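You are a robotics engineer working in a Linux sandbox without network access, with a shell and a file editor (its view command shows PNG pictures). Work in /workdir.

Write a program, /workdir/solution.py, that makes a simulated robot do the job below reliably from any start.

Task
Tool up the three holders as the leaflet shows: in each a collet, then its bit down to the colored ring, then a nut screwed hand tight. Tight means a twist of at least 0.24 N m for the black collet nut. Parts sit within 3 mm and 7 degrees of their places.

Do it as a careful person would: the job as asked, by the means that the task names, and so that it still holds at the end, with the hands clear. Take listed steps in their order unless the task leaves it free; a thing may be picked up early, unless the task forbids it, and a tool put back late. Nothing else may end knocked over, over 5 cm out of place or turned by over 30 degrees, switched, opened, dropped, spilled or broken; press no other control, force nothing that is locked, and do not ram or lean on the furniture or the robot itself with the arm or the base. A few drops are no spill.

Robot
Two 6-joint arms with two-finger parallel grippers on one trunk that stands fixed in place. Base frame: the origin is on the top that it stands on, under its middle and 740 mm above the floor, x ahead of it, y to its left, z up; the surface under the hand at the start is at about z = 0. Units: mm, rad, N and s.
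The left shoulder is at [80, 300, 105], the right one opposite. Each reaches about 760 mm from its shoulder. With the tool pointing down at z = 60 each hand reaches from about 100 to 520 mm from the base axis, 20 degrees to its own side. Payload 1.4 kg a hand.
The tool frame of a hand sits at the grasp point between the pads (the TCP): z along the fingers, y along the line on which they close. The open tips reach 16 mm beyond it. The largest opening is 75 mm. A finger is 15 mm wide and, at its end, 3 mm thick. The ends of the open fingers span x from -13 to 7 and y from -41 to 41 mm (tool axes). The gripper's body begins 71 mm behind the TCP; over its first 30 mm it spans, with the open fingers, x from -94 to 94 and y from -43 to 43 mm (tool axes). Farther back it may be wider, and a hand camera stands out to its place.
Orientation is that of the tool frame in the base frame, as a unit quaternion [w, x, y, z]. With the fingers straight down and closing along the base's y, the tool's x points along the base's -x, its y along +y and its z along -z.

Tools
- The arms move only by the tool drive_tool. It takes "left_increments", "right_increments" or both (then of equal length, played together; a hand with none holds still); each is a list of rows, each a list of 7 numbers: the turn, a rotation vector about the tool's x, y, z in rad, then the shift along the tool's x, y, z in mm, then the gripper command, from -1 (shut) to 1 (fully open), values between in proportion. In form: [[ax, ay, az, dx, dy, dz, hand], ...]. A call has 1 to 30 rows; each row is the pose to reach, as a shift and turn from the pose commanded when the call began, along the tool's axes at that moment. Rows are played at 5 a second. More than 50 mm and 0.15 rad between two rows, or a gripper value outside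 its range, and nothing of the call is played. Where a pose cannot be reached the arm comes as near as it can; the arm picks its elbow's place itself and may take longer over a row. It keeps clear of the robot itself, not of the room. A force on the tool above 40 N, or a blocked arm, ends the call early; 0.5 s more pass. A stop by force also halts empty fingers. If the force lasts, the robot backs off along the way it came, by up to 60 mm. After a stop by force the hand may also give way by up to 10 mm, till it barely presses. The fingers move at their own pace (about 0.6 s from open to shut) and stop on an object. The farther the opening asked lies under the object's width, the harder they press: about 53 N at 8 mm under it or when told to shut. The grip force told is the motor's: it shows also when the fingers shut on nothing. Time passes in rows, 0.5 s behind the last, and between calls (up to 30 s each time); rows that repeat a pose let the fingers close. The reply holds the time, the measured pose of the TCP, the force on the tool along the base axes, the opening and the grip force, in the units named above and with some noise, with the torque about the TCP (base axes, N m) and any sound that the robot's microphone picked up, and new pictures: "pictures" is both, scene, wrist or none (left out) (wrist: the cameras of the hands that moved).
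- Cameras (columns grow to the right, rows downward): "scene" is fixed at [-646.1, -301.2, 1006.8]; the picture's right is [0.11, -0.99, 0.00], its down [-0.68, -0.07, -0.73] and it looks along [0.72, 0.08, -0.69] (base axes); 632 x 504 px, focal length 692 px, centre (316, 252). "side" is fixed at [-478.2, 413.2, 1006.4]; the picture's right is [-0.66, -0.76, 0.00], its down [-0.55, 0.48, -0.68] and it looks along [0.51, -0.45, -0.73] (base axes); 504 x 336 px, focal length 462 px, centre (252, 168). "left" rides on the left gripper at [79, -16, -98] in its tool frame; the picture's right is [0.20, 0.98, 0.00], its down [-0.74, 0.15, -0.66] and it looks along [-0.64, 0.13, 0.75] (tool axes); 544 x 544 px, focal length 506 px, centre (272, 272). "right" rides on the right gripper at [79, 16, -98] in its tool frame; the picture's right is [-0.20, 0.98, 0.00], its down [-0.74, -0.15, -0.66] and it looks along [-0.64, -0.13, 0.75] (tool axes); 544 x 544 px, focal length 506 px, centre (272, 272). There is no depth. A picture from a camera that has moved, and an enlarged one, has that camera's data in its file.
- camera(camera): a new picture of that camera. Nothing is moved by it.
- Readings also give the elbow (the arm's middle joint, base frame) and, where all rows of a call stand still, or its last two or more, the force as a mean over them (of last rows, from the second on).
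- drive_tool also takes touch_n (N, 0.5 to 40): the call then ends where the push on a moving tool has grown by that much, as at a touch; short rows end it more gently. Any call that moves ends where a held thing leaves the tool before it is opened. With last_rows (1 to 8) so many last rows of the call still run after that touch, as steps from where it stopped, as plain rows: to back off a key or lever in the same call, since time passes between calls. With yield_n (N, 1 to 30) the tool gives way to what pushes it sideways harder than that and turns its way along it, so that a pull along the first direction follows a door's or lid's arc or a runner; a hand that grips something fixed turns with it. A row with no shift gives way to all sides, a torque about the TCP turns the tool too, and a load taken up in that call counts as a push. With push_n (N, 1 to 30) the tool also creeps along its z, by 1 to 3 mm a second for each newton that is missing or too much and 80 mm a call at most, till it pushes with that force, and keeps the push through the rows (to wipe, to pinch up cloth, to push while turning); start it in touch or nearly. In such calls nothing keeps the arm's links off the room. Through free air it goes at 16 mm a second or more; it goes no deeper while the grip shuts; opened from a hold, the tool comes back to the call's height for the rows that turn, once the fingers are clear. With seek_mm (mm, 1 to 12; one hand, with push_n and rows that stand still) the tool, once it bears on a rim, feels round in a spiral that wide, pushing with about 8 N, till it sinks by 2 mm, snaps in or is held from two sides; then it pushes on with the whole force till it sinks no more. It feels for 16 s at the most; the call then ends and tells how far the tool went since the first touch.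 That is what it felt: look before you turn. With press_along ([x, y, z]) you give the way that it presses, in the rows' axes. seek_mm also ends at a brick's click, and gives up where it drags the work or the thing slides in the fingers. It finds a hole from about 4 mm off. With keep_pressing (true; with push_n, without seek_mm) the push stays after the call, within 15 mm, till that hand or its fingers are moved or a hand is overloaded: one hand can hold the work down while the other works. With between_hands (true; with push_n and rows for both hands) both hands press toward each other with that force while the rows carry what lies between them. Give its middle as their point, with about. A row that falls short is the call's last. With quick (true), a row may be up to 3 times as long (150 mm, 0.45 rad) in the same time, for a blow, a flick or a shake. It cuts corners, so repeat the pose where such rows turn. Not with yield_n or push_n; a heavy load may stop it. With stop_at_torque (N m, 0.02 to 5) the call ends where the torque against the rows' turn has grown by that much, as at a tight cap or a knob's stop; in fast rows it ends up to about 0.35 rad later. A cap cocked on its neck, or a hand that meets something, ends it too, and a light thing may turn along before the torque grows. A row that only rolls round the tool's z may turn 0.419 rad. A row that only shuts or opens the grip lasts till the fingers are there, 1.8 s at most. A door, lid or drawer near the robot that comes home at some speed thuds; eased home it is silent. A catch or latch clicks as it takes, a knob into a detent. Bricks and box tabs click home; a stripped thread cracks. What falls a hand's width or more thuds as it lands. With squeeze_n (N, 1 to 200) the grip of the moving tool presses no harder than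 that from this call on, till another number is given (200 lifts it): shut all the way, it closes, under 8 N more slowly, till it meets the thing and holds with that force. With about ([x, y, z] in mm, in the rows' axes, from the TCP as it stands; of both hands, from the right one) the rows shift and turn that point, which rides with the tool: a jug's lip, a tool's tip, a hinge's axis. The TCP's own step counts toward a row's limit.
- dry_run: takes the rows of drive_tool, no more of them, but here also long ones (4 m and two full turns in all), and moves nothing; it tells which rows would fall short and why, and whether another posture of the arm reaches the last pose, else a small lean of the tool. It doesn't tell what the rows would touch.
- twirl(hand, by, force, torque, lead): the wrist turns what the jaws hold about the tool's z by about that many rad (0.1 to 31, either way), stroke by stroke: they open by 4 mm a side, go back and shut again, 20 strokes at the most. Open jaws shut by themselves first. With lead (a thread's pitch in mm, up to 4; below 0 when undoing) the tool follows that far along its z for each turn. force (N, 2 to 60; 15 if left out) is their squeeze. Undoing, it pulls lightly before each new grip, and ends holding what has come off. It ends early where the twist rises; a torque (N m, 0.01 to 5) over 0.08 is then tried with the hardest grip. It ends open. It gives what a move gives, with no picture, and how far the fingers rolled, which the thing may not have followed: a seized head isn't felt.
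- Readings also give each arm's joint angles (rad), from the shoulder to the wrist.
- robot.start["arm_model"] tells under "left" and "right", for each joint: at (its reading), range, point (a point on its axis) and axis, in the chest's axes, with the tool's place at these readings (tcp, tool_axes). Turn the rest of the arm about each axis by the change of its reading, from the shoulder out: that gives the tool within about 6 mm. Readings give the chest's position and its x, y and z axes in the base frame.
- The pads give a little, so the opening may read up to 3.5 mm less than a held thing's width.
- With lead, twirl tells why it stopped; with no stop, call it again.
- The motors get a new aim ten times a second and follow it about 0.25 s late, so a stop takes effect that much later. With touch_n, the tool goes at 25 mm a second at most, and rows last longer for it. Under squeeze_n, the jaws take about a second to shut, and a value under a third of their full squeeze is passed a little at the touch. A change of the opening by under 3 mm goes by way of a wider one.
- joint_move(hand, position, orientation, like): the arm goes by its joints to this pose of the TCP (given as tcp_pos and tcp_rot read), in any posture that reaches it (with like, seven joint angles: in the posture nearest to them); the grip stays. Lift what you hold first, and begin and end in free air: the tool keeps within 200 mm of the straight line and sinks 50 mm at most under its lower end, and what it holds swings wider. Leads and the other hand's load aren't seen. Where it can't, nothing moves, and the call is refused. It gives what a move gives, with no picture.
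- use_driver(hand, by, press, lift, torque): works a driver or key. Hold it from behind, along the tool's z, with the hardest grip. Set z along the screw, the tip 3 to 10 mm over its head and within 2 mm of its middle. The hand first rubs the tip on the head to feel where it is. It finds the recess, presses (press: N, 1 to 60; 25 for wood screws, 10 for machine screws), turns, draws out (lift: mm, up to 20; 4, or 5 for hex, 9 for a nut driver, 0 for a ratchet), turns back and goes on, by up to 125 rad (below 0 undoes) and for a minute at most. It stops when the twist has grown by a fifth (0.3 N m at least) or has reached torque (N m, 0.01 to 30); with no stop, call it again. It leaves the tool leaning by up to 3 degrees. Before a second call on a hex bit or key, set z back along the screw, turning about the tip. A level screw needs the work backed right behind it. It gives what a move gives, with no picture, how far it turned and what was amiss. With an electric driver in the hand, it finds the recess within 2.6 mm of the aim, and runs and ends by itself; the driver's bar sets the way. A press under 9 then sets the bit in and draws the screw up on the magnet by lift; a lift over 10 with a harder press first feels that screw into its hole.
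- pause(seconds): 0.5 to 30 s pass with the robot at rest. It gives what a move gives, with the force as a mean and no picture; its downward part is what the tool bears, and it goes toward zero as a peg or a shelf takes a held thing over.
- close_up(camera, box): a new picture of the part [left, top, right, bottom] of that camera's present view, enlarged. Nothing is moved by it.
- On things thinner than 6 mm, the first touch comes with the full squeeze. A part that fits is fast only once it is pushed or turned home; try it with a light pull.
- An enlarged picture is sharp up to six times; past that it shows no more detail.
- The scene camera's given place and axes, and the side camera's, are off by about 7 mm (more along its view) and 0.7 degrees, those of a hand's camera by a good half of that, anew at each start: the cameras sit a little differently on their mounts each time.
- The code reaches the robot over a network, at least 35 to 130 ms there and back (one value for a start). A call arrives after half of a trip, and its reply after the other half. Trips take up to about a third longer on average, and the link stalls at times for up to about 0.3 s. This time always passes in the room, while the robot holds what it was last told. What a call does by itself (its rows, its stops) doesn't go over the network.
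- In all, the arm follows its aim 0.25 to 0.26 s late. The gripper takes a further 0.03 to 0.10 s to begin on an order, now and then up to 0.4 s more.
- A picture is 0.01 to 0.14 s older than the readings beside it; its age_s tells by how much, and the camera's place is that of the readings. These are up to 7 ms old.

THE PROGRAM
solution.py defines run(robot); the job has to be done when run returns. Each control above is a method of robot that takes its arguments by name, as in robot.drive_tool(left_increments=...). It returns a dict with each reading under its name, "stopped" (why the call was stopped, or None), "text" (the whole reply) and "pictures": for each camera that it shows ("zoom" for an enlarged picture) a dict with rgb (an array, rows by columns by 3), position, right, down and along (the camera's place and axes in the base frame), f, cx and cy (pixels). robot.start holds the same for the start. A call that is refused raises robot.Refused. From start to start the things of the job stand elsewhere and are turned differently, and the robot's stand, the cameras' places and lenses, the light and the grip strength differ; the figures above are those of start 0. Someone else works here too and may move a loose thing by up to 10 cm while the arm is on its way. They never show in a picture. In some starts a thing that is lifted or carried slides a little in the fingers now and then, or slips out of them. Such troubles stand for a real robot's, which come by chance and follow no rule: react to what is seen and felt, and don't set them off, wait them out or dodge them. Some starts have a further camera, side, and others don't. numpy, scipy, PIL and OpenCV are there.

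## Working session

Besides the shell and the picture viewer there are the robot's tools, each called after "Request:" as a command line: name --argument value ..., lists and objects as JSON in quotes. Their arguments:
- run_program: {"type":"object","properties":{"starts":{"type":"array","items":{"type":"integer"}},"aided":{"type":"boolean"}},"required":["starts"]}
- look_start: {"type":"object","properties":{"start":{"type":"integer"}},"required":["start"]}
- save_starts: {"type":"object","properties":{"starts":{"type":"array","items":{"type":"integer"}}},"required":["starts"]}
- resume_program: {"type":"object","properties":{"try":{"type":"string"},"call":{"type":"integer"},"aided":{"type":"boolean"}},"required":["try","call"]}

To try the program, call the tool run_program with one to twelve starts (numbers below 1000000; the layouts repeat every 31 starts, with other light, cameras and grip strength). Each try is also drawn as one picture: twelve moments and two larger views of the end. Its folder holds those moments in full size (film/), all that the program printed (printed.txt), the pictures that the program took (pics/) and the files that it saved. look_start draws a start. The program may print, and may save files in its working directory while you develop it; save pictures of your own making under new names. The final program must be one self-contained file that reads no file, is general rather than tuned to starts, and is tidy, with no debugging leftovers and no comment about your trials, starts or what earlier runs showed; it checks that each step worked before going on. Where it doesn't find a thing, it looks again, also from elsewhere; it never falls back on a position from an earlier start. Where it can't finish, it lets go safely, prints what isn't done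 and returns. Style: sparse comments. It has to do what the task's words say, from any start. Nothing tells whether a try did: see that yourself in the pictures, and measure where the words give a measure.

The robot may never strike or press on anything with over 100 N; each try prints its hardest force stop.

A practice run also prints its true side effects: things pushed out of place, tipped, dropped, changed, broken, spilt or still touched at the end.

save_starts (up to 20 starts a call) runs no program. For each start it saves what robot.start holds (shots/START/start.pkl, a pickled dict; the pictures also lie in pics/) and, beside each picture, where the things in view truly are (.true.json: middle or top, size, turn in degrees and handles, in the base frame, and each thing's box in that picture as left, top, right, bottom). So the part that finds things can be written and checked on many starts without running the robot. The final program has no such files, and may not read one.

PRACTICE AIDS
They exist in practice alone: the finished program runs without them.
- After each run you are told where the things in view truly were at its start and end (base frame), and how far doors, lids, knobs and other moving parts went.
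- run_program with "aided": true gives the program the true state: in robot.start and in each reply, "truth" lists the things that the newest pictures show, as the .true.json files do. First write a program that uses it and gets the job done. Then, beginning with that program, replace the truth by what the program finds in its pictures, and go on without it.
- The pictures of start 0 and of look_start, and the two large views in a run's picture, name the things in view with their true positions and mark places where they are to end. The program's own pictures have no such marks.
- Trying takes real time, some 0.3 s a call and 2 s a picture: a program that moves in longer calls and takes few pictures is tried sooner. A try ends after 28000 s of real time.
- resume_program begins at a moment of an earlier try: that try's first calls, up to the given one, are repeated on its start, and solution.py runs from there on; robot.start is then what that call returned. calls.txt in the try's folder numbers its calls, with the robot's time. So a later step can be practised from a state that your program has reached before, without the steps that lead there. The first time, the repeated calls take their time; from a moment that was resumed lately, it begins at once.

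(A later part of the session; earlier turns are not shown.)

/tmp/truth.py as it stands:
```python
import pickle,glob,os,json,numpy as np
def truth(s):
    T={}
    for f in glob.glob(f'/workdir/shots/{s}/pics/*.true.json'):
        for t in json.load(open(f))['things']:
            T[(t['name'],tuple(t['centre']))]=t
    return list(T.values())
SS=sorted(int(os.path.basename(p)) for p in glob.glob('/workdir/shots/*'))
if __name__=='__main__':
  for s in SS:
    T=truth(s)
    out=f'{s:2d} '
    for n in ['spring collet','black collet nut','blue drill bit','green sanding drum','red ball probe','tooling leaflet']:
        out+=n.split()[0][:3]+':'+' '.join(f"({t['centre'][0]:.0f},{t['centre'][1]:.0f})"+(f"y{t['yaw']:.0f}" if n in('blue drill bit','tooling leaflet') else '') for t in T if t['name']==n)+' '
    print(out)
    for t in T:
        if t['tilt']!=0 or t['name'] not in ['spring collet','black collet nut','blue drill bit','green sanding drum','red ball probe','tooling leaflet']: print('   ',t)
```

```bash
cd /workdir; cat src/d_est.py dev/dbg.py
```

```text
# ---------------------------------------------------------------- where things are

class Estimate:
    """One Kalman filter over the errors of the arms and cameras and the places of the things."""

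    def __init__(self):
        self.x, self.P, self.slots = np.zeros(0), np.zeros((0, 0)), {}

    def __getitem__(self, key):
        return self.x[self.slots[key]]

    def put(self, key, mean, sigma):
        if key not in self.slots:
            self.slots[key] = np.arange(len(sigma)) + len(self.x)
            self.x, self.P = np.pad(self.x, (0, len(sigma))), np.pad(self.P, (0, len(sigma)))
        i = self.slots[key]
        self.x[i], self.P[i], self.P[:, i] = mean, 0, 0
        self.P[i, i] = np.square(sigma)

    def slope(self, keys, function):
        value = function()
        J = np.zeros((len(value), len(self.x)))
        for i in np.concatenate([self.slots[key] for key in keys]):
            self.x[i] += 1e-5
            J[:, i] = (function() - value) / 1e-5
            self.x[i] -= 1e-5
        return value, J

    def spread(self, keys, function, noise):
        J = self.slope(keys, function)[1]
        return np.linalg.cholesky(J @ self.P @ J.T + noise)

    def correct(self, keys, miss, noise):
        """Moves the estimate so that miss() comes to zero; a surprising measurement counts for less."""
        before = self.x.copy()
        for _ in range(2):
            r, J = self.slope(keys, miss)
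            r = r - J @ (self.x - before)
            S = J @ self.P @ J.T
            surprise = r @ np.linalg.solve(S + noise, r)
            K = self.P @ J.T @ inv(S + noise * max(1, surprise / 12))
            self.x = before - K @ r
        self.P = self.P - K @ J @ self.P
        self.P = (self.P + self.P.T) / 2


def difference(A, B, pivot):
    return np.r_[apply(A, pivot) - apply(B, pivot), rotvec(A[:3, :3] @ B[:3, :3].T)]


class Thing:
    """Something on the table; rest is how it lies there."""

    def __init__(self, estimate, bodies, place, rest=np.eye(4), sigma=60):
        self.estimate, self.bodies, self.rest = estimate, list(bodies), rest
        self.seen_by = set()
        self.slack = np.diag(np.square(np.repeat([0.8, 0.004] if abs(rest[2, 2]) > 0.9 else [1.5, 0.05], 3)))
        estimate.put(self, place, (sigma, sigma, 0.2))

    @property
    def T(self):
        x, y, yaw = self.estimate[self]
        return pose((x, y, 0), rz(yaw)) @ self.rest


class Part:
    """A collet, bit or nut. It rests on a support, which may be a thing of its own, or it is in a hand."""

    def __init__(self, kind):
        self.kind, self.shape = kind, kind.body()
        self.support = self.body = self.in_hand = self.tilt = None
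        self.failures = 0
        self.middle = UP * (kind.foot + kind.top) / 2

    def put(self, support, at=(0, 0, 0)):
        self.lift()
        self.support, self.body = support, self.kind.body(at)
        support.bodies.append(self.body)
        return self

    def lift(self):
        if self.support:
            self.support.bodies.remove(self.body)
        self.support = self.body = None

    @property
    def T(self):
        return self.support.T @ pose(self.body.at)

    @property
    def column(self):
        """Its body and those that it rests on."""
        return [body for body in self.support.bodies if isinstance(body, Block) or norm((body.at - self.body.at)[:2]) < 1]

    @property
    def p(self):
        return apply(self.T, self.middle)


class Sight:
    """The pictures taken from one place by one camera."""

    def __init__(self, owner, shot, locate, blocked):
        self.owner, self.pictures, self.locate, self.blocked = owner, [Picture(shot)], locate, blocked
        self.bench = owner.bench

    @property
    def T(self):
        return self.locate()

    def close_up(self, points, least):
        wide = self.pictures[0]
        uv = self.pixel(points)
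        half = min(max(np.ptp(uv, axis=0).max() / 2, least), 200) * wide.size / wide.size.min()
        middle = np.clip((uv.min(0) + uv.max(0)) / 2, half, wide.size - half)
        box = [int(v) for v in np.r_[middle - half, middle + half]]
        return self.bench.robot.close_up(camera=self.owner.name, box=box)['pictures']['zoom']

    def zoom(self, points, least=60):
        """Adds a close-up of the given points."""
        self.pictures.append(Picture(self.close_up(points, least)))

    def closer(self, points, least=42):
        return Sight(self.owner, self.close_up(points, least), self.locate, self.blocked)

    def pixel(self, X):
        return self.pictures[0].pixel(apply(inv(self.T), X))

    def ground(self, uv, height):
        T = self.T
        ray = self.pictures[0].ray(uv) @ T[:3, :3].T
        return T[:3, 3] + ray * (height - T[2, 3]) / np.minimum(ray[..., 2:], -0.05)

    def covered(self, X, but=None):
        T = self.T
        return self.blocked(apply(inv(T), X)) | self.bench.hides(X, T[:3, 3], but)

    def sees(self, X, but=None, border=8):
        X = np.atleast_2d(X)
        return self.pictures[0].shows(apply(inv(self.T), X), border) & ~self.covered(X, but)

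    def cover(self, but):
        return lambda Y: self.covered(apply(self.T, Y), but)

    def fit(self, bodies, guess, pivot, spread, covered):
        size = abs(spread[:3]).sum(1).max()
        fit = Fit(bodies, guess, pivot, spread, covered).search(self.pictures[0], 20000 if size > 8 else 3000)
        if size > 8:
            narrow = np.minimum(norm(spread, axis=1), (2, 2, 3, 0.02, 0.02, 0.02))
            second = Fit(bodies, fit.T, pivot, np.diag(narrow), covered).search(self.pictures[0])
            fit.u = np.linalg.solve(spread, difference(second.T, guess, pivot))
        fit.refine(self.pictures[:1])
        return fit.refine(self.pictures, (6, 4, 3, 2, 2)) if len(self.pictures) > 1 else fit

    def fit_near(self, bodies, T, pivot, sigma, but=None):
        """Fits bodies near a pose in the room; sigma is the leeway in its shifts and turns."""
        into = inv(self.T)
        spread = np.kron(np.eye(2), into[:3, :3]) @ np.diag(sigma)
        return self.fit(bodies, into @ T, pivot, spread, self.cover(but))

    def accept(self, thing, fit):
        thing.seen_by.add(self.owner)
        self.bench.estimate.correct((self.owner, thing), lambda: difference(inv(self.T) @ thing.T, fit.T, fit.pivot),
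                                    fit.covariance + thing.slack)

    def find(self, thing, pivot, least=0.55):
        """Fits a thing where it is expected; gives its pose as this sight shows it, or None."""
        guess = inv(self.T) @ thing.T
        spread = self.bench.estimate.spread((self.owner, thing), lambda: difference(inv(self.T) @ thing.T, guess, pivot),
                                            thing.slack * 2)
        fit = self.fit(thing.bodies, guess, pivot, spread, self.cover(thing))
        if fit.score < least or fit.count < 50:
            return None
        self.accept(thing, fit)
        return self.T @ fit.T

    @cached_property
    def colours(self):
        """Log colours of the picture, relative to the table's."""
        picture = self.pictures[0]
        logs = np.log(cv2.GaussianBlur(picture.rgb.astype(np.float32), (0, 0), 0.8) + 10)
        sample = logs[::4, ::4][self.open[::4, ::4] & on_bench(self.ground(picture.grid(4), 0))]
        sample = sample if len(sample) > 200 else logs[::4, ::4].reshape(-1, 3)
        blueness = sample[:, 2] - sample[:, 0]
        return logs - np.median(sample[blueness >= np.percentile(blueness, 75)], axis=0)

    @cached_property
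    def open(self):
        """The pixels that the robot does not block."""
        picture = self.pictures[0]
        X = self.ground(picture.grid(4), 0)
        blocked = self.blocked(apply(inv(self.T), X.reshape(-1, 3))).reshape(X.shape[:2])
        return ~np.kron(blocked, np.ones((4, 4), bool))[:picture.size[1], :picture.size[0]]


def on_bench(X):
    return (X[..., 0] > -120) & (np.hypot(X[..., 0] - 60, X[..., 1] + 150) < 900) & (X[..., 1] < 520)


def behind_spheres(X, eye, spheres):
    way, centres = unit(X - eye), spheres[:, :3] - eye
    along = np.clip(way @ centres.T, 0, norm(X - eye, axis=1)[:, None])
    return ((centres ** 2).sum(1) - 2 * along * (way @ centres.T) + along ** 2 < (0.85 * spheres[:, 3]) ** 2).any(1)


class Camera:
    """A camera that stands in the room."""

    def __init__(self, bench, name):
        self.bench, self.name = bench, name
        bench.estimate.put(self, 0, (7, 7, 10, 0.009, 0.009, 0.009))

    def sight(self, shot=None):
        shot = shot or self.bench.robot.camera(camera=self.name)['pictures'][self.name]
        told, spheres = Picture(shot).pose, np.vstack([MAST] + [arm.outline() for arm in self.bench.arms])

        def locate():
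            e = self.bench.estimate[self]
            return told @ pose(e[:3], turn(e[3:]))

        return Sight(self, shot, locate, lambda Y: behind_spheres(apply(locate(), Y), told[:3, 3], spheres))


# ================================================================ practice-only logging
import pickle, time as _time, traceback
np.set_printoptions(precision=2, suppress=True, linewidth=200)
LOG = []
_say = print
_file = open('log.txt', 'w')
def print(*a):
    _say(*a, file=_file, flush=True)
    if a and str(a[0]).startswith(('TROUBLE', 'Traceback', 'calls', 'Not done', 'Done', 'SAY')): _say(*[str(x)[-400:] for x in a])
NOTES = []


def overlay(pic, fits, label=''):
    im = (255 * (pic.rgb / 255.) ** .75).astype(np.uint8)
    for F in fits:
        uv, n, _ = F.project(pic, F.outline())
        if not len(uv): continue
        d, w = pic.nearest_edge(uv, n, 2)
        for p, g in zip(uv, (abs(d) < 1.2) & (w > .3)):
            cv2.circle(im, tuple(np.round((p - .5) * 16).astype(int)), 13, (0, 255, 0) if g else (255, 0, 255), -1, cv2.LINE_AA, 4)
    cv2.putText(im, label, (5, 30), 0, .5, (255, 255, 0)); return im


class Spy:
    def __init__(s, robot):
        s._r, s.start, s.Refused, s.n, s.t = robot, robot.start, robot.Refused, 0, 0.

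    def __getattr__(s, name):
        def call(**kw):
            s.n += 1
            try:
                r = getattr(s._r, name)(**kw)
            except s.Refused as e:
                print('  REFUSED', s.n, name, e); raise
            s.t = r.get('time', s.t)
            LOG.append((s.n, name, kw, {k: v for k, v in r.items() if k != 'pictures'}))
            extra = [l for l in r['text'].split('\n') if l and not l.startswith(('time', 'left_', 'right_', 'chest'))]
            if name not in ('dry_run', 'camera', 'close_up') and (r['stopped'] or any('picture' not in l.lower() and 'joints allow' not in l and 'its own' not in l for l in extra)): print('  !!', s.n, name, r['stopped'] or [l for l in extra if 'joints allow' not in l])
            return r
        return call


_fit = Sight.fit
def _logged_fit(self, bodies, guess, pivot, spread, covered):
    F = _fit(self, bodies, guess, pivot, spread, covered)
    n = self.bench.robot.n; k = len(NOTES); NOTES.append(0)
    d = difference(F.T, guess, pivot)
    print(f'   fit#{k} call {n} nb={len(bodies)} score {F.score:.2f} n {F.count} moved', d[:3], np.degrees(d[3:]), '|u| %.1f' % norm(F.u))
    cv2.imwrite(f'fit{k:03d}_{n:03d}.jpg', np.hstack([overlay(p, [F], f'#{k} call {n} {F.score:.2f}') for p in self.pictures])[..., ::-1], [1, 85])
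    return F
Sight.fit = _logged_fit
_run = run
def run(robot):
    spy = Spy(robot)
    try:
        _run(spy)
    except Exception:
        print(traceback.format_exc())
    finally:
        print('calls', spy.n, 'time', spy.t)
        pickle.dump(LOG, open('log.pkl', 'wb'))

_depth = [0]
def _trace(cls, name):
    f = getattr(cls, name)
    def g(self, *a, **k):
        r = self.robot
        print('  ' * _depth[0] + f'> {name} call {r.n} t {r.t:.0f}'); _depth[0] += 1
        try: return f(self, *a, **k)
        finally: _depth[0] -= 1
    setattr(cls, name, g)
for _n in 'park look_at pick insert release set_down survey screw drag recover put_aside'.split(): _trace(Job, _n)
_settle = Arm.settle
def _logged_settle(self, goal, point, *a, **k):
    n = self.robot.n; m0 = apply(self.tool, point) - apply(goal, point); ok = _settle(self, goal, point, *a, **k)
    print('      settle', ok, self.robot.n - n, m0, '->', apply(self.tool, point) - apply(goal, point)); return ok
Arm.settle = _logged_settle
_glide = Arm.glide
def _logged_glide(self, goal, *a, **k):
    r = _glide(self, goal, *a, **k); print('      glide', self.robot.n, goal[:3, 3], 'err', self.tool[:3, 3] - goal[:3, 3], 'F', self.force, 'gap', self.gap); return r
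Arm.glide = _logged_glide
_inspect = Arm.inspect
def _logged_inspect(self, sight):
    _inspect(self, sight); H = self.held.in_hand; print('      in hand', apply(H, UP * (self.held.kind.low + 5)), 'axis', H[:3, 2])
Arm.inspect = _logged_inspect
_follow = Arm.follow
FOLLOWS = []
def _logged_follow(self, way, *a, **k):
    q0 = self.q; r = _follow(self, way, *a, **k); LOG.append((-1, 'follow', dict(q0=q0, way=np.array(way), q=self.q, k=k, F=self.force), {'stopped': r})); return r
Arm.follow = _logged_follow
```

```bash
cd /workdir; cat src/b_fit.py; ls dev runs | head -120; cat dev/an3.py
```

```text
# ---------------------------------------------------------------- fitting outlines to pictures

def segment(a, b, step):
    a, b = np.array(a, float), np.array(b, float)
    n = max(3, round(norm(b - a) / step))
    return np.hstack([a + (np.arange(n)[:, None] + 0.5) / n * (b - a), np.tile(unit(b - a), (n, 1))])


def from_cylinder(X, radius, bottom, top):
    out, over = np.hypot(X[..., 0], X[..., 1]) - radius, np.maximum(X[..., 2] - top, bottom - X[..., 2])
    return np.hypot(np.maximum(out, 0), np.maximum(over, 0)) + np.minimum(np.maximum(out, over), 0)


class Lathe:
    """A turned body: its section as (r, z), and which corners and walls of it show as edges."""

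    def __init__(self, section, rings, walls=(), at=(0, 0, 0)):
        self.section, self.rings, self.walls = np.array(section, float), rings, walls
        self.at = np.array(at, float)
        corners = self.section + np.where(self.section[:, :1] == 0, (-1, 26), (0, 26))
        solid = cv2.fillPoly(np.zeros((550, 150), np.uint8), [np.int32(corners * 80)], 1, shift=4)
        self.solid = cv2.erode(solid, np.ones((3, 3), np.uint8)) > 0

    def edges(self, eye):
        out = []
        for r, z in self.section[self.rings]:
            a = np.linspace(0, 2 * math.pi, int(24 + 2 * r), endpoint=False)
            c, s = np.cos(a), np.sin(a)
            out.append(np.c_[r * c, r * s, z + 0 * a, -s, c, 0 * a])
        e = eye - self.at
        for (r0, z0), (r1, z1) in (self.section[i:i + 2] for i in self.walls):
            half = math.acos(np.clip((r0 + (r1 - r0) / (z1 - z0) * (e[2] - z0)) / norm(e[:2]), -1, 1))
            for a in math.atan2(e[1], e[0]) + np.array([-half, half]):
                out.append(segment(rz(a) @ (r0, 0, z0), rz(a) @ (r1, 0, z1), 2))
        return np.vstack(out) + np.r_[self.at, 0, 0, 0]

    def holds(self, X):
        X = X - self.at
        r, z = np.hypot(X[..., 0], X[..., 1]) * 5 + 0.5, X[..., 2] * 5 + 130.5
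        return self.solid[np.clip(z, 0, 549).astype(int), np.minimum(r, 149).astype(int)]

    def distance(self, X):
        return from_cylinder(X - self.at, self.section[:, 0].max(), self.section[:, 1].min(), self.section[:, 1].max())


class Block:
    def __init__(self, length, width, height):
        self.half = np.array([length, width, height]) / 2

    def edges(self, eye):
        x, y, h = self.half
        return np.vstack([line for z in (0, 2 * h) for s in (-1, 1) for line in (
            segment((5 - x, s * y, z), (x - 5, s * y, z), 5), segment((s * x, 4 - y, z), (s * x, y - 4, z), 5))])

    def holds(self, X):
        return (abs(X - UP * self.half) < self.half - 0.15).all(-1)

    def distance(self, X):
        d = abs(X - UP * self.half) - self.half
        return norm(np.maximum(d, 0), axis=-1) + np.minimum(d.max(-1), 0)


class Wire:
    """Edges that always show, as runs of points."""

    def __init__(self, runs, step):
        self.points = np.vstack([segment(a, b, step) for run in runs for a, b in zip(run, run[1:])])

    def edges(self, eye):
        return self.points

    def holds(self, X):
        return np.zeros(X.shape[:-1], bool)


class Card(Wire):
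    """The leaflet: a sheet of six panels that leans back over its foot."""

    FACE = pose((0, -96, 7), rx(-math.pi / 6))

    def __init__(self):
        runs = [[(-210, 0, -3), (210, 0, -3), (210, 0, 297), (-210, 0, 297), (-210, 0, -3)]]
        runs += [[(-202.5, 0, v), (202.5, 0, v)] for v in (7, 135, 265)]
        runs += [[(x, 0, 7), (x, 0, 265)] for x in (-202.5, -66.5, 66.5, 202.5)]
        super().__init__([apply(self.FACE, run) for run in runs], 9)

    def holds(self, X):
        return self.distance(X) < -6

    def distance(self, X):
        x, y, z = np.moveaxis(X, -1, 0)
        section = np.maximum.reduce([-apply(inv(self.FACE), X)[..., 1], z - 265, y + z / 6 - 99, -101 - y])
        ends = abs(x) - 210
        return np.hypot(np.maximum(section, 0), np.maximum(ends, 0)) + np.minimum(np.maximum(section, ends), 0) - 4


def hidden(bodies, X, eye, reach=130):
    rays = X[:, None] + unit(eye - X)[:, None] * np.geomspace(0.4, reach, 56)[:, None]
    return np.any([body.holds(rays).any(1) for body in bodies], axis=0)


class Picture:
    def __init__(self, shot):
        self.rgb, self.f, self.centre = shot['rgb'], shot['f'], np.array([shot['cx'], shot['cy']])
        self.size = np.array(self.rgb.shape[1::-1])
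        u, _, v = np.linalg.svd(np.array([shot['right'], shot['down'], shot['along']], float).T)
        self.pose = pose(shot['position'], u @ v)

    def pixel(self, Y):
        return self.centre + self.f * Y[..., :2] / np.maximum(Y[..., 2:], 1)

    def ray(self, uv):
        xy = (np.asarray(uv) - self.centre) / self.f
        return unit(np.concatenate([xy, np.ones_like(xy[..., :1])], -1))

    def grid(self, step):
        return np.stack(np.meshgrid(*(np.arange(0, n, step) + step / 2 for n in self.size)), -1)

    def shows(self, Y, border=4):
        uv = self.pixel(Y)
        return (Y[..., 2] > 30) & ((uv > border) & (uv < self.size - border)).all(-1)

    @cached_property
    def tone(self):
        return cv2.GaussianBlur(np.sqrt(self.rgb.astype(np.float32) + 8), (0, 0), 1.0)

    @cached_property
    def gradient(self):
        gx, gy = cv2.Sobel(self.tone, -1, 1, 0) / 8, cv2.Sobel(self.tone, -1, 0, 1) / 8
        g = np.sqrt(((gx + 1j * gy) ** 2).sum(2))
        return g, np.median(abs(g))

    @cached_property
    def edge_distance(self):
        """For each of eight directions, how far it is to an edge that faces that way."""
        g, noise = self.gradient
        gx, gy = (np.int16(np.clip(part * 50 / noise, -2e4, 2e4)) for part in (g.real, g.imag))
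        edge = cv2.Canny(gx, gy, 130, 220, L2gradient=True) > 0
        facing = np.angle(g) * 8 / math.pi
        return np.array([cv2.distanceTransform(np.uint8(~edge | (abs((facing - k + 4) % 8 - 4) > 1)), cv2.DIST_L2, 3)
                         for k in range(8)])

    def nearest_edge(self, uv, normal, reach):
        """Offset along each normal to the likeliest edge, and that edge's weight from 0 to 1."""
        t = np.arange(-reach - 1, reach + 1.01, 0.5)
        profile = 0
        for k in (-1.5, 0, 1.5):
            at = np.float32(uv[:, None] + t[:, None] * normal[:, None] + k * normal[:, None, ::-1] * (1, -1) - 0.5)
            profile = profile + cv2.remap(self.tone, at, None, cv2.INTER_LINEAR, borderMode=cv2.BORDER_REPLICATE) / 3
        g = norm(profile[:, 2:] - profile[:, :-2], axis=2) / self.gradient[1]
        a, b, c, t = g[:, :-2], g[:, 1:-1], g[:, 2:], t[2:-2]
        merit = ((b >= a) & (b > c)) * np.minimum(b, 7 + 0.1 * b) * np.exp(-(t / reach) ** 2)
        i = np.arange(len(uv)), merit.argmax(1)
        offset = t[i[1]] + 0.25 * (a[i] - c[i]) / np.minimum(a[i] - 2 * b[i] + c[i], -1e-6)
        return offset, np.where(merit[i] > 0, np.clip((b[i] - 1.5) / 3, 0, 1), 0)


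class Fit:
    """The pose T of bodies in a camera's frame, found from their edges.

    spread maps six standard normal numbers to a shift and a turn about pivot, away from the guess."""

    def __init__(self, bodies, guess, pivot, spread, covered=None):
        self.bodies, self.guess, self.spread, self.covered = bodies, guess, spread, covered
        self.pivot, self.u = np.array(pivot, float), np.zeros(6)
        self.score, self.count, self.sureness = 0., 0, np.zeros((6, 6))

    @property
    def T(self):
        d = self.spread @ self.u
        return shifted(about(apply(self.guess, self.pivot), turn(d[3:])) @ self.guess, d[:3])

    @property
    def covariance(self):
        return self.spread @ inv(self.sureness / 9 + 0.01 * np.eye(6)) @ self.spread.T

    def outline(self):
        T = self.T
        eye = inv(T)[:3, 3]
        E = np.vstack([body.edges(eye) for body in self.bodies])
        E = E[~hidden(self.bodies, E[:, :3], eye)]
        return E[~self.covered(apply(T, E[:, :3]))] if self.covered and len(E) else E

    def project(self, picture, E):
        """Pixels, image normals and pixel motion per u of the points that the picture shows."""
        T = self.T
        Y = apply(T, E[:, :3])
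        keep = picture.shows(Y)
        Y = Y[keep]
        uv = picture.pixel(Y)
        normal = unit(picture.pixel(Y + 0.05 * E[keep, 3:] @ T[:3, :3].T) - uv)[:, ::-1] * (1, -1)
        moves = self.spread[:3].T + np.cross(self.spread[3:].T, (Y - apply(T, self.pivot))[:, None])
        J = picture.f / Y[:, None, 2:] * (moves[..., :2] - (Y[:, :2] / Y[:, 2:])[:, None] * moves[..., 2:])
        return uv, normal, J

    def search(self, picture, tries=3000):
        uv, normal, J = self.project(picture, self.outline())
        if len(uv) < 15:
            return self
        pick = RNG.permutation(len(uv))[:260]
        uv, J = np.float32(uv[pick].ravel()), np.float32(J[pick].transpose(1, 0, 2).reshape(6, -1))
        w, h = picture.size
        layer = np.round(np.arctan2(normal[pick, 1], normal[pick, 0]) * 8 / math.pi).astype(int) % 8 * w * h
        table = picture.edge_distance.ravel()

        def cost(U, cap):
            at = (uv + np.float32(U - self.u) @ J).astype(np.int32)
            d = table[layer + np.clip(at[:, 1::2], 0, h - 1) * w + np.clip(at[:, ::2], 0, w - 1)]
            return np.minimum(d, cap).mean(1) / cap + 0.002 * (U ** 2).sum(1)

        U = np.vstack([self.u, RNG.normal(size=(tries, 6)) * 1.3])
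        U = U[np.argsort(np.concatenate([cost(part, 9) for part in np.array_split(U, 8)]))[:160]]
        for cap, rounds in ((7, 20), (4, 30), (2.5, 30)):
            costs = cost(U, cap)
            for _ in range(rounds):
                a, b, c = (U[RNG.permutation(len(U))] for _ in range(3))
                near = norm((U[:, None] - U[np.argsort(costs)[:24]]) * norm(J, axis=1), axis=2).argmin(1)
                base = np.where(RNG.random((len(U), 1)) < 0.5, U[np.argsort(costs)[near]], c)
                trial = base + (a - b) * RNG.uniform(0, 0.9, (len(U), 1)) ** 2
                new = cost(trial, cap)
                U, costs = np.where((new < costs)[:, None], trial, U), np.minimum(new, costs)
        self.u = U[costs.argmin()]
        return self

    def refine(self, pictures, reaches=(4, 3, 2.5, 2)):
        for reach in reaches:
            E = self.outline()
            A, offset, weight = [], [], []
            for picture in pictures:
                uv, normal, J = self.project(picture, E)
                if len(uv):
                    d, w = picture.nearest_edge(uv, normal, reach)
                    A.append((J * normal[:, None]).sum(2)), offset.append(d), weight.append(w)
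            if not A:
                self.score, self.count = 0., 0
                break
            A, offset, weight = np.vstack(A), np.concatenate(offset), np.concatenate(weight)
            step = np.zeros(6)
            for scale in reach * np.array([1, 0.7, 0.5, 0.4, 0.35, 0.35]):
                w = weight / (1 + ((A @ step - offset) / scale) ** 2) ** 2
                self.sureness = A.T @ (A * w[:, None])
                step = np.linalg.solve(self.sureness + 2 * np.eye(6), A.T @ (w * offset) - 2 * self.u)
            self.u = self.u + step
            self.score, self.count = np.mean(weight * (abs(A @ step - offset) < 1.2)), len(offset)
        return self

dev:
an1.py
an2.py
an3.py
an4.py
an5.py
ba.py
ba2.py
dbg.py
e0.py
eng.py
f2.py
fing.py
k.py
kin0.py
lib.py
p1.py
plot.py
t1.py
t10.py
t11.py
t12.py
t13.py
t2.py
t3.py
t4.py
t5.py
t6.py
t7.py
t8.py
t9.py
tile.py
x1.py
x2.py
x3.py
x4.py
x5.py
x6.py
x7.py
x8.py

runs:
003_start1
005_start1
006_start1
006_start8
007_start1
007_start8
008_start1
008_start8
009_start1
010_start1
011_start1
012_start1
013_start1
014_start1
015_start0
015_start10
015_start11
015_start13
015_start14
015_start15
015_start3
015_start6
015_start7
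015_start9
016_start12
017_start0
017_start11
017_start14
017_start16
017_start3
017_start6
017_start7
017_start8
from lib import *
def reading(r,name):
    q=np.array(r[name+'_joint angles'])[[0,1,3,4,5,6]];side=1 if name=='right' else -1
    told=pose(r[name+'_tcp_pos'],Rotation.from_quat(np.roll(r[name+'_tcp_rot'],-1)).as_matrix())
    w=np.repeat([1/0.07,1/8e-4],3);A=np.vstack([jacobian(side,q)*w[:,None],np.eye(6)/4e-4])
    return q+np.linalg.lstsq(A,np.r_[difference(told,forward(side,q),(0,0,0))*w,np.zeros(6)],rcond=None)[0]
def plays(run,name='right'):
    L=pickle.load(open(f'/workdir/runs/{run}/log.pkl','rb'));side=1 if name=='right' else -1
    cmd=None;q=None;out=[]
    for n,tool,kw,r in L:
        if n<0 or name+'_tcp_pos' not in r: continue
        q1=reading(r,name)
        if tool=='joint_move' and kw['hand']==name: cmd=pose(kw['position'],Rotation.from_quat(np.roll(kw['orientation'],-1)).as_matrix())
        if tool=='drive_tool' and name+'_increments' in kw and cmd is not None:
            P=[cmd@pose(x[3:6],turn(x[:3])) for x in kw[name+'_increments']];Q=[inverse(side,T,-.2) for T in [cmd]+P];cmd=P[-1]
            if r['stopped'] or 'short by' in r['text']: cmd=None
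            elif all(x is not None for x in Q): out.append(dict(n=n,q0=q,prev=Q[0],rows=np.array(Q[1:]),q1=q1,F=np.array(r[name+'_force']),gap=r[name+'_finger_gap'],grip=[x[6] for x in kw[name+'_increments']],t=r['time']))
        q=q1
    return out
if __name__=='__main__':
    D=plays(sys.argv[1]);j=int(sys.argv[4]) if len(sys.argv)>4 else 1
    for d in D:
        if int(sys.argv[2])<=d['n']<=int(sys.argv[3]):
            print(d['n'],'prev %.0f'%((d['prev'][j]-d['q0'][j])*1e3),'rows',((d['rows'][:,j]-d['q0'][j])*1e3).round().astype(int)[-8:],'moved %.1f'%((d['q1'][j]-d['q0'][j])*1e3),'Fz',d['F'][2],'r %.0f'%norm(forward(1,d['q1'])[:2,3]-(60,-300)),d['gap'])
```

```bash
cd /workdir; grep -v "fit#" runs/017_start0/log.txt | cut -c1-220 | tail -70; cat dev/t9.py
```

```text
   push 0.08 -0.012510494737200645 [-0.14  0.35  0.4 ] [ 1.3 -0.8  0.4]
   push 0.14 -0.05013963700371348 [-0.17  0.31  0.55] [-0.3 -2.8 -1.8]
   push 0.2 -0.10386574814175804 [-0.14  0.19  0.65] [-2.6 -3.8 -0.8]
   push 0.26000000000000006 -0.16442271840428987 [0.11 0.07 0.66] [-3.1 -5.6 -1.9]
   push 0.32000000000000006 -0.21317040504530885 [-0.08  0.19  0.76] [-1.  -4.8 -1.2]
   push 0.38000000000000006 -0.2833060428831894 [0.   0.18 0.6 ] [-2.7 -3.5 -1.8]
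   push 0.4400000000000001 -0.3427432220953703 [0.13 0.21 0.64] [-0.2 -3.4 -1.5]
   push 0.5000000000000001 -0.3990090031973439 [0.   0.29 0.72] [-1.1 -3.5 -1.2]
turns 3.9303778320125944
      glide 219 [183.84 -54.37 135.05] err [ 0.46  1.79 -2.  ] F [ 0.8  0.2 -0.2] gap 54.2
  > survey call 219 t 666
heights [np.float64(70.84356887719653)] 68.7 72.2
PLAN nut 0 0.043794646513749425 [ 536.45 -376.68   10.5 ] right [ 16. -12.  36.] None
> pick call 220 t 666
      glide 222 [ 529.87 -374.76   48.43] err [-2.66 -0.05 -0.77] F [0.  0.5 0.4] gap 61.9
      glide 223 [ 533.62 -375.54   32.83] err [-1.18  0.29  2.  ] F [-4.8  1.  -0.6] gap 61.9
      settle True 4 [-1.21  0.32  1.99] -> [ 0.77 -0.06  1.98]
      settle False 5 [-2.09  0.3   4.48] -> [-0.61 -0.19 -1.08]
      glide 236 [ 524.08 -373.56   90.15] err [ -1.07   0.38 -11.35] F [ 3.  -1.4 -0.7] gap 33.9
> insert call 236 t 695
      in hand [-0.33  0.7  11.39] axis [-0.27  0.   -0.96]
      glide 239 [ 240.62 -117.12  131.17] err [-2.78 -2.81 -1.89] F [ 0.3 -0.3  0.7] gap 33.9
      settle True 4 [-2.8  -2.83 -1.95] -> [-0.43  0.1  -1.17]
      in hand [-0.24  0.7  11.29] axis [-0.27  0.   -0.96]
      settle True 2 [-1.48  0.62 -0.21] -> [ 0.3  -0.05 -0.04]
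      gate 108.0 [  0.78   0.31 102.59] [0.8 0.8 0.8]
      glide 249 [ 241.64 -117.65  110.68] err [-1.77 -2.28 -1.65] F [ 0.1 -0.4 -0.3] gap 33.9
      settle True 3 [-1.78 -2.31 -1.7 ] -> [-0.06  0.12 -0.05]
      gate 88.5 [ 0.2  -0.21 82.63] [0.4 1.2 0.5]
      settle True 2 [ 0.2  -0.21  0.63] -> [-0.42 -0.35 -0.57]
      seat 77 [ 0.96  3.36 77.9 ] [ 1.  -0.7  2.8]
   stroke 10 M [ 0.13 -0.06  0.08] F [-2.4 -4.4  0.7] None
> release call 257 t 728
      glide 259 [ 235.91 -109.37  140.16] err [ 0.11  0.53 -3.23] F [ 0.4 -0.2 -2.2] gap 51.1
> survey call 259 t 732
heights [np.float64(76.9745675196846)] 68.7 80.5
> screw call 260 t 732
      glide 263 [ 245.07 -115.67   97.94] err [-1.55 -2.15 -1.39] F [0.1 0.4 0.3] gap 54.2
      settle True 1 [-1.63 -2.25 -1.38] -> [ 1.21  0.03 -1.37]
   stroke 28 M [-0.48  0.22  0.1 ] F [4.5 6.7 1.4] None
      settle True 0 [ 1.42  0.13 -0.81] -> [ 1.42  0.13 -0.81]
   stroke 28 M [-0.36  0.15  0.11] F [4.4 5.  1.8] None
      settle True 0 [ 1.77 -0.54 -1.19] -> [ 1.77 -0.54 -1.19]
   stroke 28 M [-0.35  0.14  0.08] F [4.4 6.  2.8] None
      settle True 0 [ 1.32 -0.61  0.12] -> [ 1.32 -0.61  0.12]
   stroke 28 M [ 0.   -0.2   0.09] F [2.4 3.4 1.8] None
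      settle True 0 [ 1.14  0.1  -0.3 ] -> [ 1.14  0.1  -0.3 ]
   stroke 28 M [-0.54  0.3   0.12] F [5.7 6.2 3.1] None
      settle True 0 [ 1.88  0.11 -0.85] -> [ 1.88  0.11 -0.85]
   stroke 28 M [-0.33  0.25  0.12] F [2.9 5.7 2.7] None
      settle True 0 [1.4  0.12 0.13] -> [1.4  0.12 0.13]
   stroke 28 M [-0.07 -0.17  0.09] F [3.1 4.7 1.5] None
      settle True 0 [ 1.63 -0.5  -0.47] -> [ 1.63 -0.5  -0.47]
  !! 294 drive_tool stopped in row 19 (right hand): the torque grew by the amount asked; the commanded pose is now the measured one
   stroke 28 M [ 0.07 -0.05 -0.26] F [-0.7 -0.4  1.1] stopped in row 19 (right hand): the torque grew by the amount asked; the commanded pose is now the measured one
   push 0.08 -0.011490660382157247 [0.26 0.05 0.48] [ 0.9 -1.2  0.3]
   push 0.14 -0.0748961019917154 [0.25 0.08 0.44] [ 0.7 -1.3 -0.4]
   push 0.2 -0.1427862984887955 [0.23 0.03 0.33] [ 0.8 -0.2  0.1]
   push 0.26000000000000006 -0.22631169843344842 [0.13 0.01 0.14] [ 0.9 -0.1  0.1]
   push 0.32000000000000006 -0.2544162142026528 [0.31 0.06 0.46] [ 0.4 -1.3  0.1]
   push 0.38000000000000006 -0.29827113233006813 [ 0.12 -0.05  0.58] [ 1.8 -0.4  0.5]
   push 0.4400000000000001 -0.34360794798097766 [0.24 0.03 0.72] [ 3.8 -0.5  2.8]
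   push 0.5000000000000001 -0.39263687725822155 [0.22 0.05 0.84] [2.9 0.6 2.6]
turns 4.096668495393123
      glide 305 [ 240.5  -113.35  136.28] err [ 1.41  0.26 -2.26] F [ 0.7  0.6 -0.9] gap 54.6
  > survey call 305 t 873
heights [np.float64(71.06039301664283)] 68.7 72.2
> park call 306 t 873
Not done: holder 3 lacks its collet, its bit, its nut, the tightening of its nut
calls 307 time 880.3
# offline planning check on true places
from lib import *
from truth import *
class Fake:
    def __init__(s,S): s.start=S
def true_bench(s,cls=Job):
    Tr=truth(s);B=cls(Fake(start(s)));E=B.estimate
    def thing(bodies,x,y,yaw):
        t=Thing(E,bodies,(x,y,yaw));B.things.append(t);t.seen_by=set(B.arms);return t
    L=[t for t in Tr if 'leaflet' in t['name']][0];B.leaflet=thing([Card()],*L['centre'][:2],math.radians(L['yaw']))
    b=[t for t in Tr if 'drill' in t['name']][0];yaw=math.radians(b['yaw']);c=np.array(b['centre'],float)
    B.stand=thing(STAND,*c[:2],yaw);B.rack=thing(RACK,*(c+rz(yaw)@(270,-50,0))[:2],yaw)
    for col,x in zip(('red','blue','green'),SLOT_X): B.loose.append(Part(BITS[col]).put(B.stand,(x,0,RING_IN_STAND)))
    for t in Tr:
        k={'spring collet':COLLET,'black collet nut':NUT}.get(t['name'])
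        if k: B.loose.append(Part(k).put(thing([],*t['centre'][:2],0)))
    sp=np.vstack([a.outline() for a in B.arms]);B.depth=max(425,(apply(inv(B.rack.T),sp[:,:3])[:,1]+sp[:,3]).max()+25)
    B.order=COLOURS
    B.bare=on_bench(CELLS)&B.vacant(CELLS,8)&(apply(inv(B.leaflet.T),CELLS)[:,1]<0)&(gaps(CELLS,MAST)>10)
    return B
def fs(s): return 'none' if s.cost==math.inf else f'{s.arm.name[0]} t{math.degrees(s.tilt):.0f} c{s.cost:.1f}'
if __name__=='__main__':
  for s in list(map(int,sys.argv[1:])) or [s for s in SS if s<31 and s!=5]+[33,35]:
    t0=time.time();B=true_bench(s);out=f'{s:2d}'
    for stage in range(3):
        for x,col in zip(HOLDER_X,COLOURS):
            kind=[COLLET,BITS[col],NUT][stage];parts=[p for p in B.loose if p.kind is kind]
            if not parts: out+=' | unseen';parts=[Part(kind).put(Thing(B.estimate,[],(0,0,0)))];part=parts[0]
            else:
                cost,part,p,h,spot=B.plan(parts,x)
                if cost==math.inf:
                    d=[drag_stance(a,parts[0]) for a in B.arms];d=min(d,key=lambda d:d[0]);part=parts[0]
                    out+=f' | {kind.name[:3]}{x} DRAG r{norm((part.p-B.arms[0].foot)[:2]):.0f} {d[0]:.1f} '+(f'p{math.degrees(math.asin(-d[2][1][2,2])):.0f}' if d[2] else '')
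                elif spot is not None: out+=f' | {kind.name[:3]}{x} RELAY {fs(p)} {spot[:2,3].round()} total {cost:.1f}'
                elif cost>2 or p.arm.side<0: out+=f' | {kind.name[:3]}{x} {fs(p)} -> c{h.cost:.1f}'
                B.take(part)
            if stage==2:
                R=[(stroke_range(a,x),a) for a in B.arms];(m,t,run),a=max(R,key=lambda r:r[0][0])
                if not m or a.side<0 or run[0]-run[-1]<2: out+=f' [{x} {a.name[0]} t{math.degrees(t):.0f} {math.degrees(run[0]-run[-1]) if m else 0:.0f}]'
            B.fitted[x].append(part.put(B.rack,(x,0,kind.seat)))
    print(out,f'{time.time()-t0:.0f}s',flush=True)
```

```bash
cd /workdir; grep -v "fit#" runs/017_start0/log.txt | grep -n -E "PLAN|TROUBLE|!!|REFUSED|look_at|park|ORDER" | cut -c1-260 | head -70; echo; grep -v "fit#" runs/017_start8/log.txt | grep -n -E "PLAN|TROUBLE|!!|REFUSED|look_at|park|ORDER|DRAG" | cut -c1-260 | head -70
```

```text
1:> look_at call 10 t 0
2:ORDER ['blue', 'green', 'red'] [[0.31 0.   0.  ]
5:PLAN collet -85 0.003729068856387705 [248.52 -15.36  15.5 ] right [ 8. 60. 60.] None
25:PLAN collet 0 0.49750493758565306 [ 85.96 -38.67  15.5 ] right [ 24. 144.  36.] None
45:PLAN collet 85 1.1624476640438557 [  42.29 -164.59   15.5 ] right [-12.  72. 108.] None
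47:  !! 62 drive_tool ["right hand out of reach, approached as far as the arm can: row 3 (row 3: the arm would meet the robot's body; short by 11.0 mm and 0.0 rad)"]
49:TROUBLE the arm fell short
52:PLAN collet 85 3.5401045324205924 [  42.46 -164.9    15.5 ] right [-12.  72. -60.] None
54:  !! 67 drive_tool ["right hand out of reach, approached as far as the arm can: row 3 (row 3: the arm would meet the robot's body; short by 12.0 mm and 0.0 rad)"]
56:TROUBLE the arm fell short
60:PLAN collet 85 4.384798424718559 [  42.57 -164.9    15.5 ] left [  47. -120.  -36.] None
62:  > look_at call 71 t 109
63:    > park call 71 t 109
64:  > look_at call 73 t 122
65:  > look_at call 73 t 122
66:  > look_at call 73 t 122
67:TROUBLE the hand does not see the rack
69:PLAN collet 85 4.696382965612043 [  42.57 -164.9    15.5 ] left [  51. -120.  -96.] None
71:  > look_at call 74 t 153
72:  > look_at call 74 t 153
73:  > look_at call 74 t 153
74:  > look_at call 74 t 153
75:TROUBLE the hand does not see the rack
77:PLAN collet 85 4.788209028268339 [  42.57 -164.9    15.5 ] left [  37. -108.  -60.] None
79:  > look_at call 75 t 184
80:  > look_at call 75 t 184
81:  > look_at call 75 t 184
82:  > look_at call 75 t 184
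83:TROUBLE the hand does not see the rack
85:PLAN collet 85 5.261183538888568 [  42.57 -164.9    15.5 ] left [  47. -120.  -72.] None
87:  > look_at call 76 t 215
88:  > look_at call 76 t 215
89:  > look_at call 76 t 215
90:  > look_at call 76 t 215
91:TROUBLE the hand does not see the rack
93:PLAN collet 85 4.8134302247375045 [  42.57 -164.9    15.5 ] left [  47. -120.  -24.] None
95:  > look_at call 77 t 246
96:  > look_at call 77 t 246
97:  > look_at call 77 t 246
98:  > look_at call 77 t 246
99:TROUBLE the hand does not see the rack
101:PLAN collet 85 4.834008423214614 [  42.57 -164.9    15.5 ] left [  51. -120.  -96.] None
103:  > look_at call 78 t 277
104:  > look_at call 78 t 277
105:  > look_at call 78 t 277
106:  > look_at call 78 t 277
107:TROUBLE the hand does not see the rack
109:PLAN collet 85 5.273722357346455 [  42.57 -164.9    15.5 ] left [  47. -120.  -96.] None
111:  > look_at call 79 t 308
112:  > look_at call 79 t 308
113:  > look_at call 79 t 308
114:  > look_at call 79 t 308
115:TROUBLE the hand does not see the rack
117:PLAN collet 85 5.387289004272271 [  42.57 -164.9    15.5 ] left [  51. -120.  -96.] None
119:  > look_at call 80 t 339
120:  > look_at call 80 t 339
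121:  > look_at call 80 t 339
122:  > look_at call 80 t 339
123:TROUBLE the hand does not see the rack
125:PLAN blue bit -85 0.11884456852125473 [ 81.51 114.53  36.15] right [ 16. -12.  60.] None
127:  > park call 81 t 370
148:PLAN green bit 0 1.5267041665205157 [123.77  76.23  32.9 ] right [16.  0. 48.] None
168:PLAN nut -85 0.003505228224669699 [ 411.77 -357.51   10.5 ] right [  8. -12.  60.] None
209:  !! 208 drive_tool stopped in row 10 (right hand): the torque grew by the amount asked; the commanded pose is now the measured one
223:PLAN nut 0 0.043794646513749425 [ 536.45 -376.68   10.5 ] right [ 16. -12.  36.] None
264:  !! 294 drive_tool stopped in row 19 (right hand): the torque grew by the amount asked; the commanded pose is now the measured one
278:> park call 306 t 873

1:> look_at call 15 t 0
2:ORDER ['blue', 'green', 'red'] [[0.21 0.   0.  ]
5:PLAN collet -85 0.1583803076147081 [323.14 124.    15.5 ] right [24. 60. 24.] None
64:TROUBLE the collet does not go in
118:TROUBLE the collet does not go in
170:TROUBLE the collet does not go in
180:PLAN collet -85 0.21957194021322352 [ 374.27 -329.02   15.5 ] right [  8. -48. -12.] None
200:PLAN collet 0 0.32398999315537935 [267.76 213.69  15.5 ] right [31. 60. 12.] None
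202:  > park call 265 t 331
203:  !! 269 drive_tool ['right hand out of reach, approached as far as the arm can: row 2 (row 2: the arm would meet the other arm; short by 14.0 mm and 0.017 rad)']
205:TROUBLE the arm fell short
207:  REFUSED 270 joint_move it found no way there; nothing moved
213:PLAN collet 0 0.5832279235627946 [267.64 213.87  15.5 ] right [31. 60.  0.] None
215:  !! 278 drive_tool ['right hand out of reach, approached as far as the arm can: row 1 (row 1: the arm would meet the other arm; short by 17.0 mm and 0.017 rad)']
217:TROUBLE the arm fell short
219:  REFUSED 279 joint_move it found no way there; nothing moved
225:PLAN collet 0 0.8807079347603346 [ 559.33 -103.91   15.5 ] right [ 31. -24.  24.] None
263:TROUBLE the collet does not go in
289:TROUBLE the collet does not go in
316:TROUBLE the collet does not go in
327:PLAN collet 0 0.36845605736140713 [ 406.98 -477.38   15.5 ] right [16. 84. 12.] None
364:TROUBLE the collet does not go in
401:TROUBLE the collet does not go in
438:TROUBLE the collet does not go in
451:  !! 1133 drive_tool stopped in row 2 (right hand): the force on the tool passed its limit at 40 N (the readings are from after the stop); the commanded pose is now the measured one
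452:TROUBLE stopped in row 2 (right hand): the force on the tool passed its limit at 40 N (the readings are from after the stop); the commanded pose is now the measured one
454:  !! 1134 joint_move ['stops so far: 1, the hardest at 40 N']
455:  !! 1135 drive_tool ['stops so far: 1, the hardest at 40 N']
456:  !! 1136 drive_tool ['stops so far: 1, the hardest at 40 N']
458:  !! 1137 drive_tool ['stops so far: 1, the hardest at 40 N']
460:  !! 1138 drive_tool ['stops so far: 1, the hardest at 40 N']
462:PLAN collet 85 0.040162045728194956 [165.  -90.   15.5] right [16. 12.  0.] None
464:  !! 1139 drive_tool ['stops so far: 1, the hardest at 40 N']
465:  !! 1140 drive_tool ['stops so far: 1, the hardest at 40 N']
467:  !! 1141 drive_tool ['stops so far: 1, the hardest at 40 N']
470:  !! 1142 drive_tool ['stops so far: 1, the hardest at 40 N']
471:  !! 1143 drive_tool ['stops so far: 1, the hardest at 40 N']
472:  !! 1144 drive_tool ['stops so far: 1, the hardest at 40 N']
474:  !! 1145 drive_tool ['stops so far: 1, the hardest at 40 N']
475:  !! 1146 drive_tool ['stops so far: 1, the hardest at 40 N']
476:  !! 1147 drive_tool ['stops so far: 1, the hardest at 40 N']
479:  !! 1148 drive_tool ['stops so far: 1, the hardest at 40 N']
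481:  !! 1150 drive_tool ['stops so far: 1, the hardest at 40 N']
483:  !! 1151 drive_tool ['stops so far: 1, the hardest at 40 N']
484:  !! 1152 drive_tool ['stops so far: 1, the hardest at 40 N']
485:  !! 1153 drive_tool ['stops so far: 1, the hardest at 40 N']
486:  !! 1154 drive_tool ['stops so far: 1, the hardest at 40 N']
487:  !! 1155 drive_tool ['stops so far: 1, the hardest at 40 N']
490:  !! 1158 drive_tool ['stops so far: 1, the hardest at 40 N']
491:  !! 1159 drive_tool ['stops so far: 1, the hardest at 40 N']
492:  !! 1160 drive_tool ['stops so far: 1, the hardest at 40 N']
494:  !! 1161 drive_tool ['stops so far: 1, the hardest at 40 N']
496:  !! 1162 drive_tool ['stops so far: 1, the hardest at 40 N']
500:  !! 1163 drive_tool ['stops so far: 1, the hardest at 40 N']
501:  !! 1164 drive_tool ['stops so far: 1, the hardest at 40 N']
505:PLAN blue bit -85 0.28877265598578644 [293.44  40.52  36.15] right [  8. -72.  24.] None
507:  !! 1166 drive_tool ['stops so far: 1, the hardest at 40 N']
508:  !! 1167 drive_tool ['stops so far: 1, the hardest at 40 N']
510:  !! 1168 drive_tool ['stops so far: 1, the hardest at 40 N']
512:  !! 1169 drive_tool ['stops so far: 1, the hardest at 40 N']
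514:  !! 1170 drive_tool ['stops so far: 1, the hardest at 40 N']
515:  !! 1171 drive_tool ['stops so far: 1, the hardest at 40 N']
516:  !! 1172 drive_tool ['stops so far: 1, the hardest at 40 N']
517:  !! 1173 drive_tool ['stops so far: 1, the hardest at 40 N']
519:  !! 1174 drive_tool ['stops so far: 1, the hardest at 40 N']
520:  !! 1175 drive_tool ['stops so far: 1, the hardest at 40 N']
521:  !! 1176 drive_tool ['stops so far: 1, the hardest at 40 N']
524:  !! 1177 drive_tool ['stops so far: 1, the hardest at 40 N']
526:  !! 1179 drive_tool ['stops so far: 1, the hardest at 40 N']
528:  !! 1180 drive_tool ['stops so far: 1, the hardest at 40 N']
```

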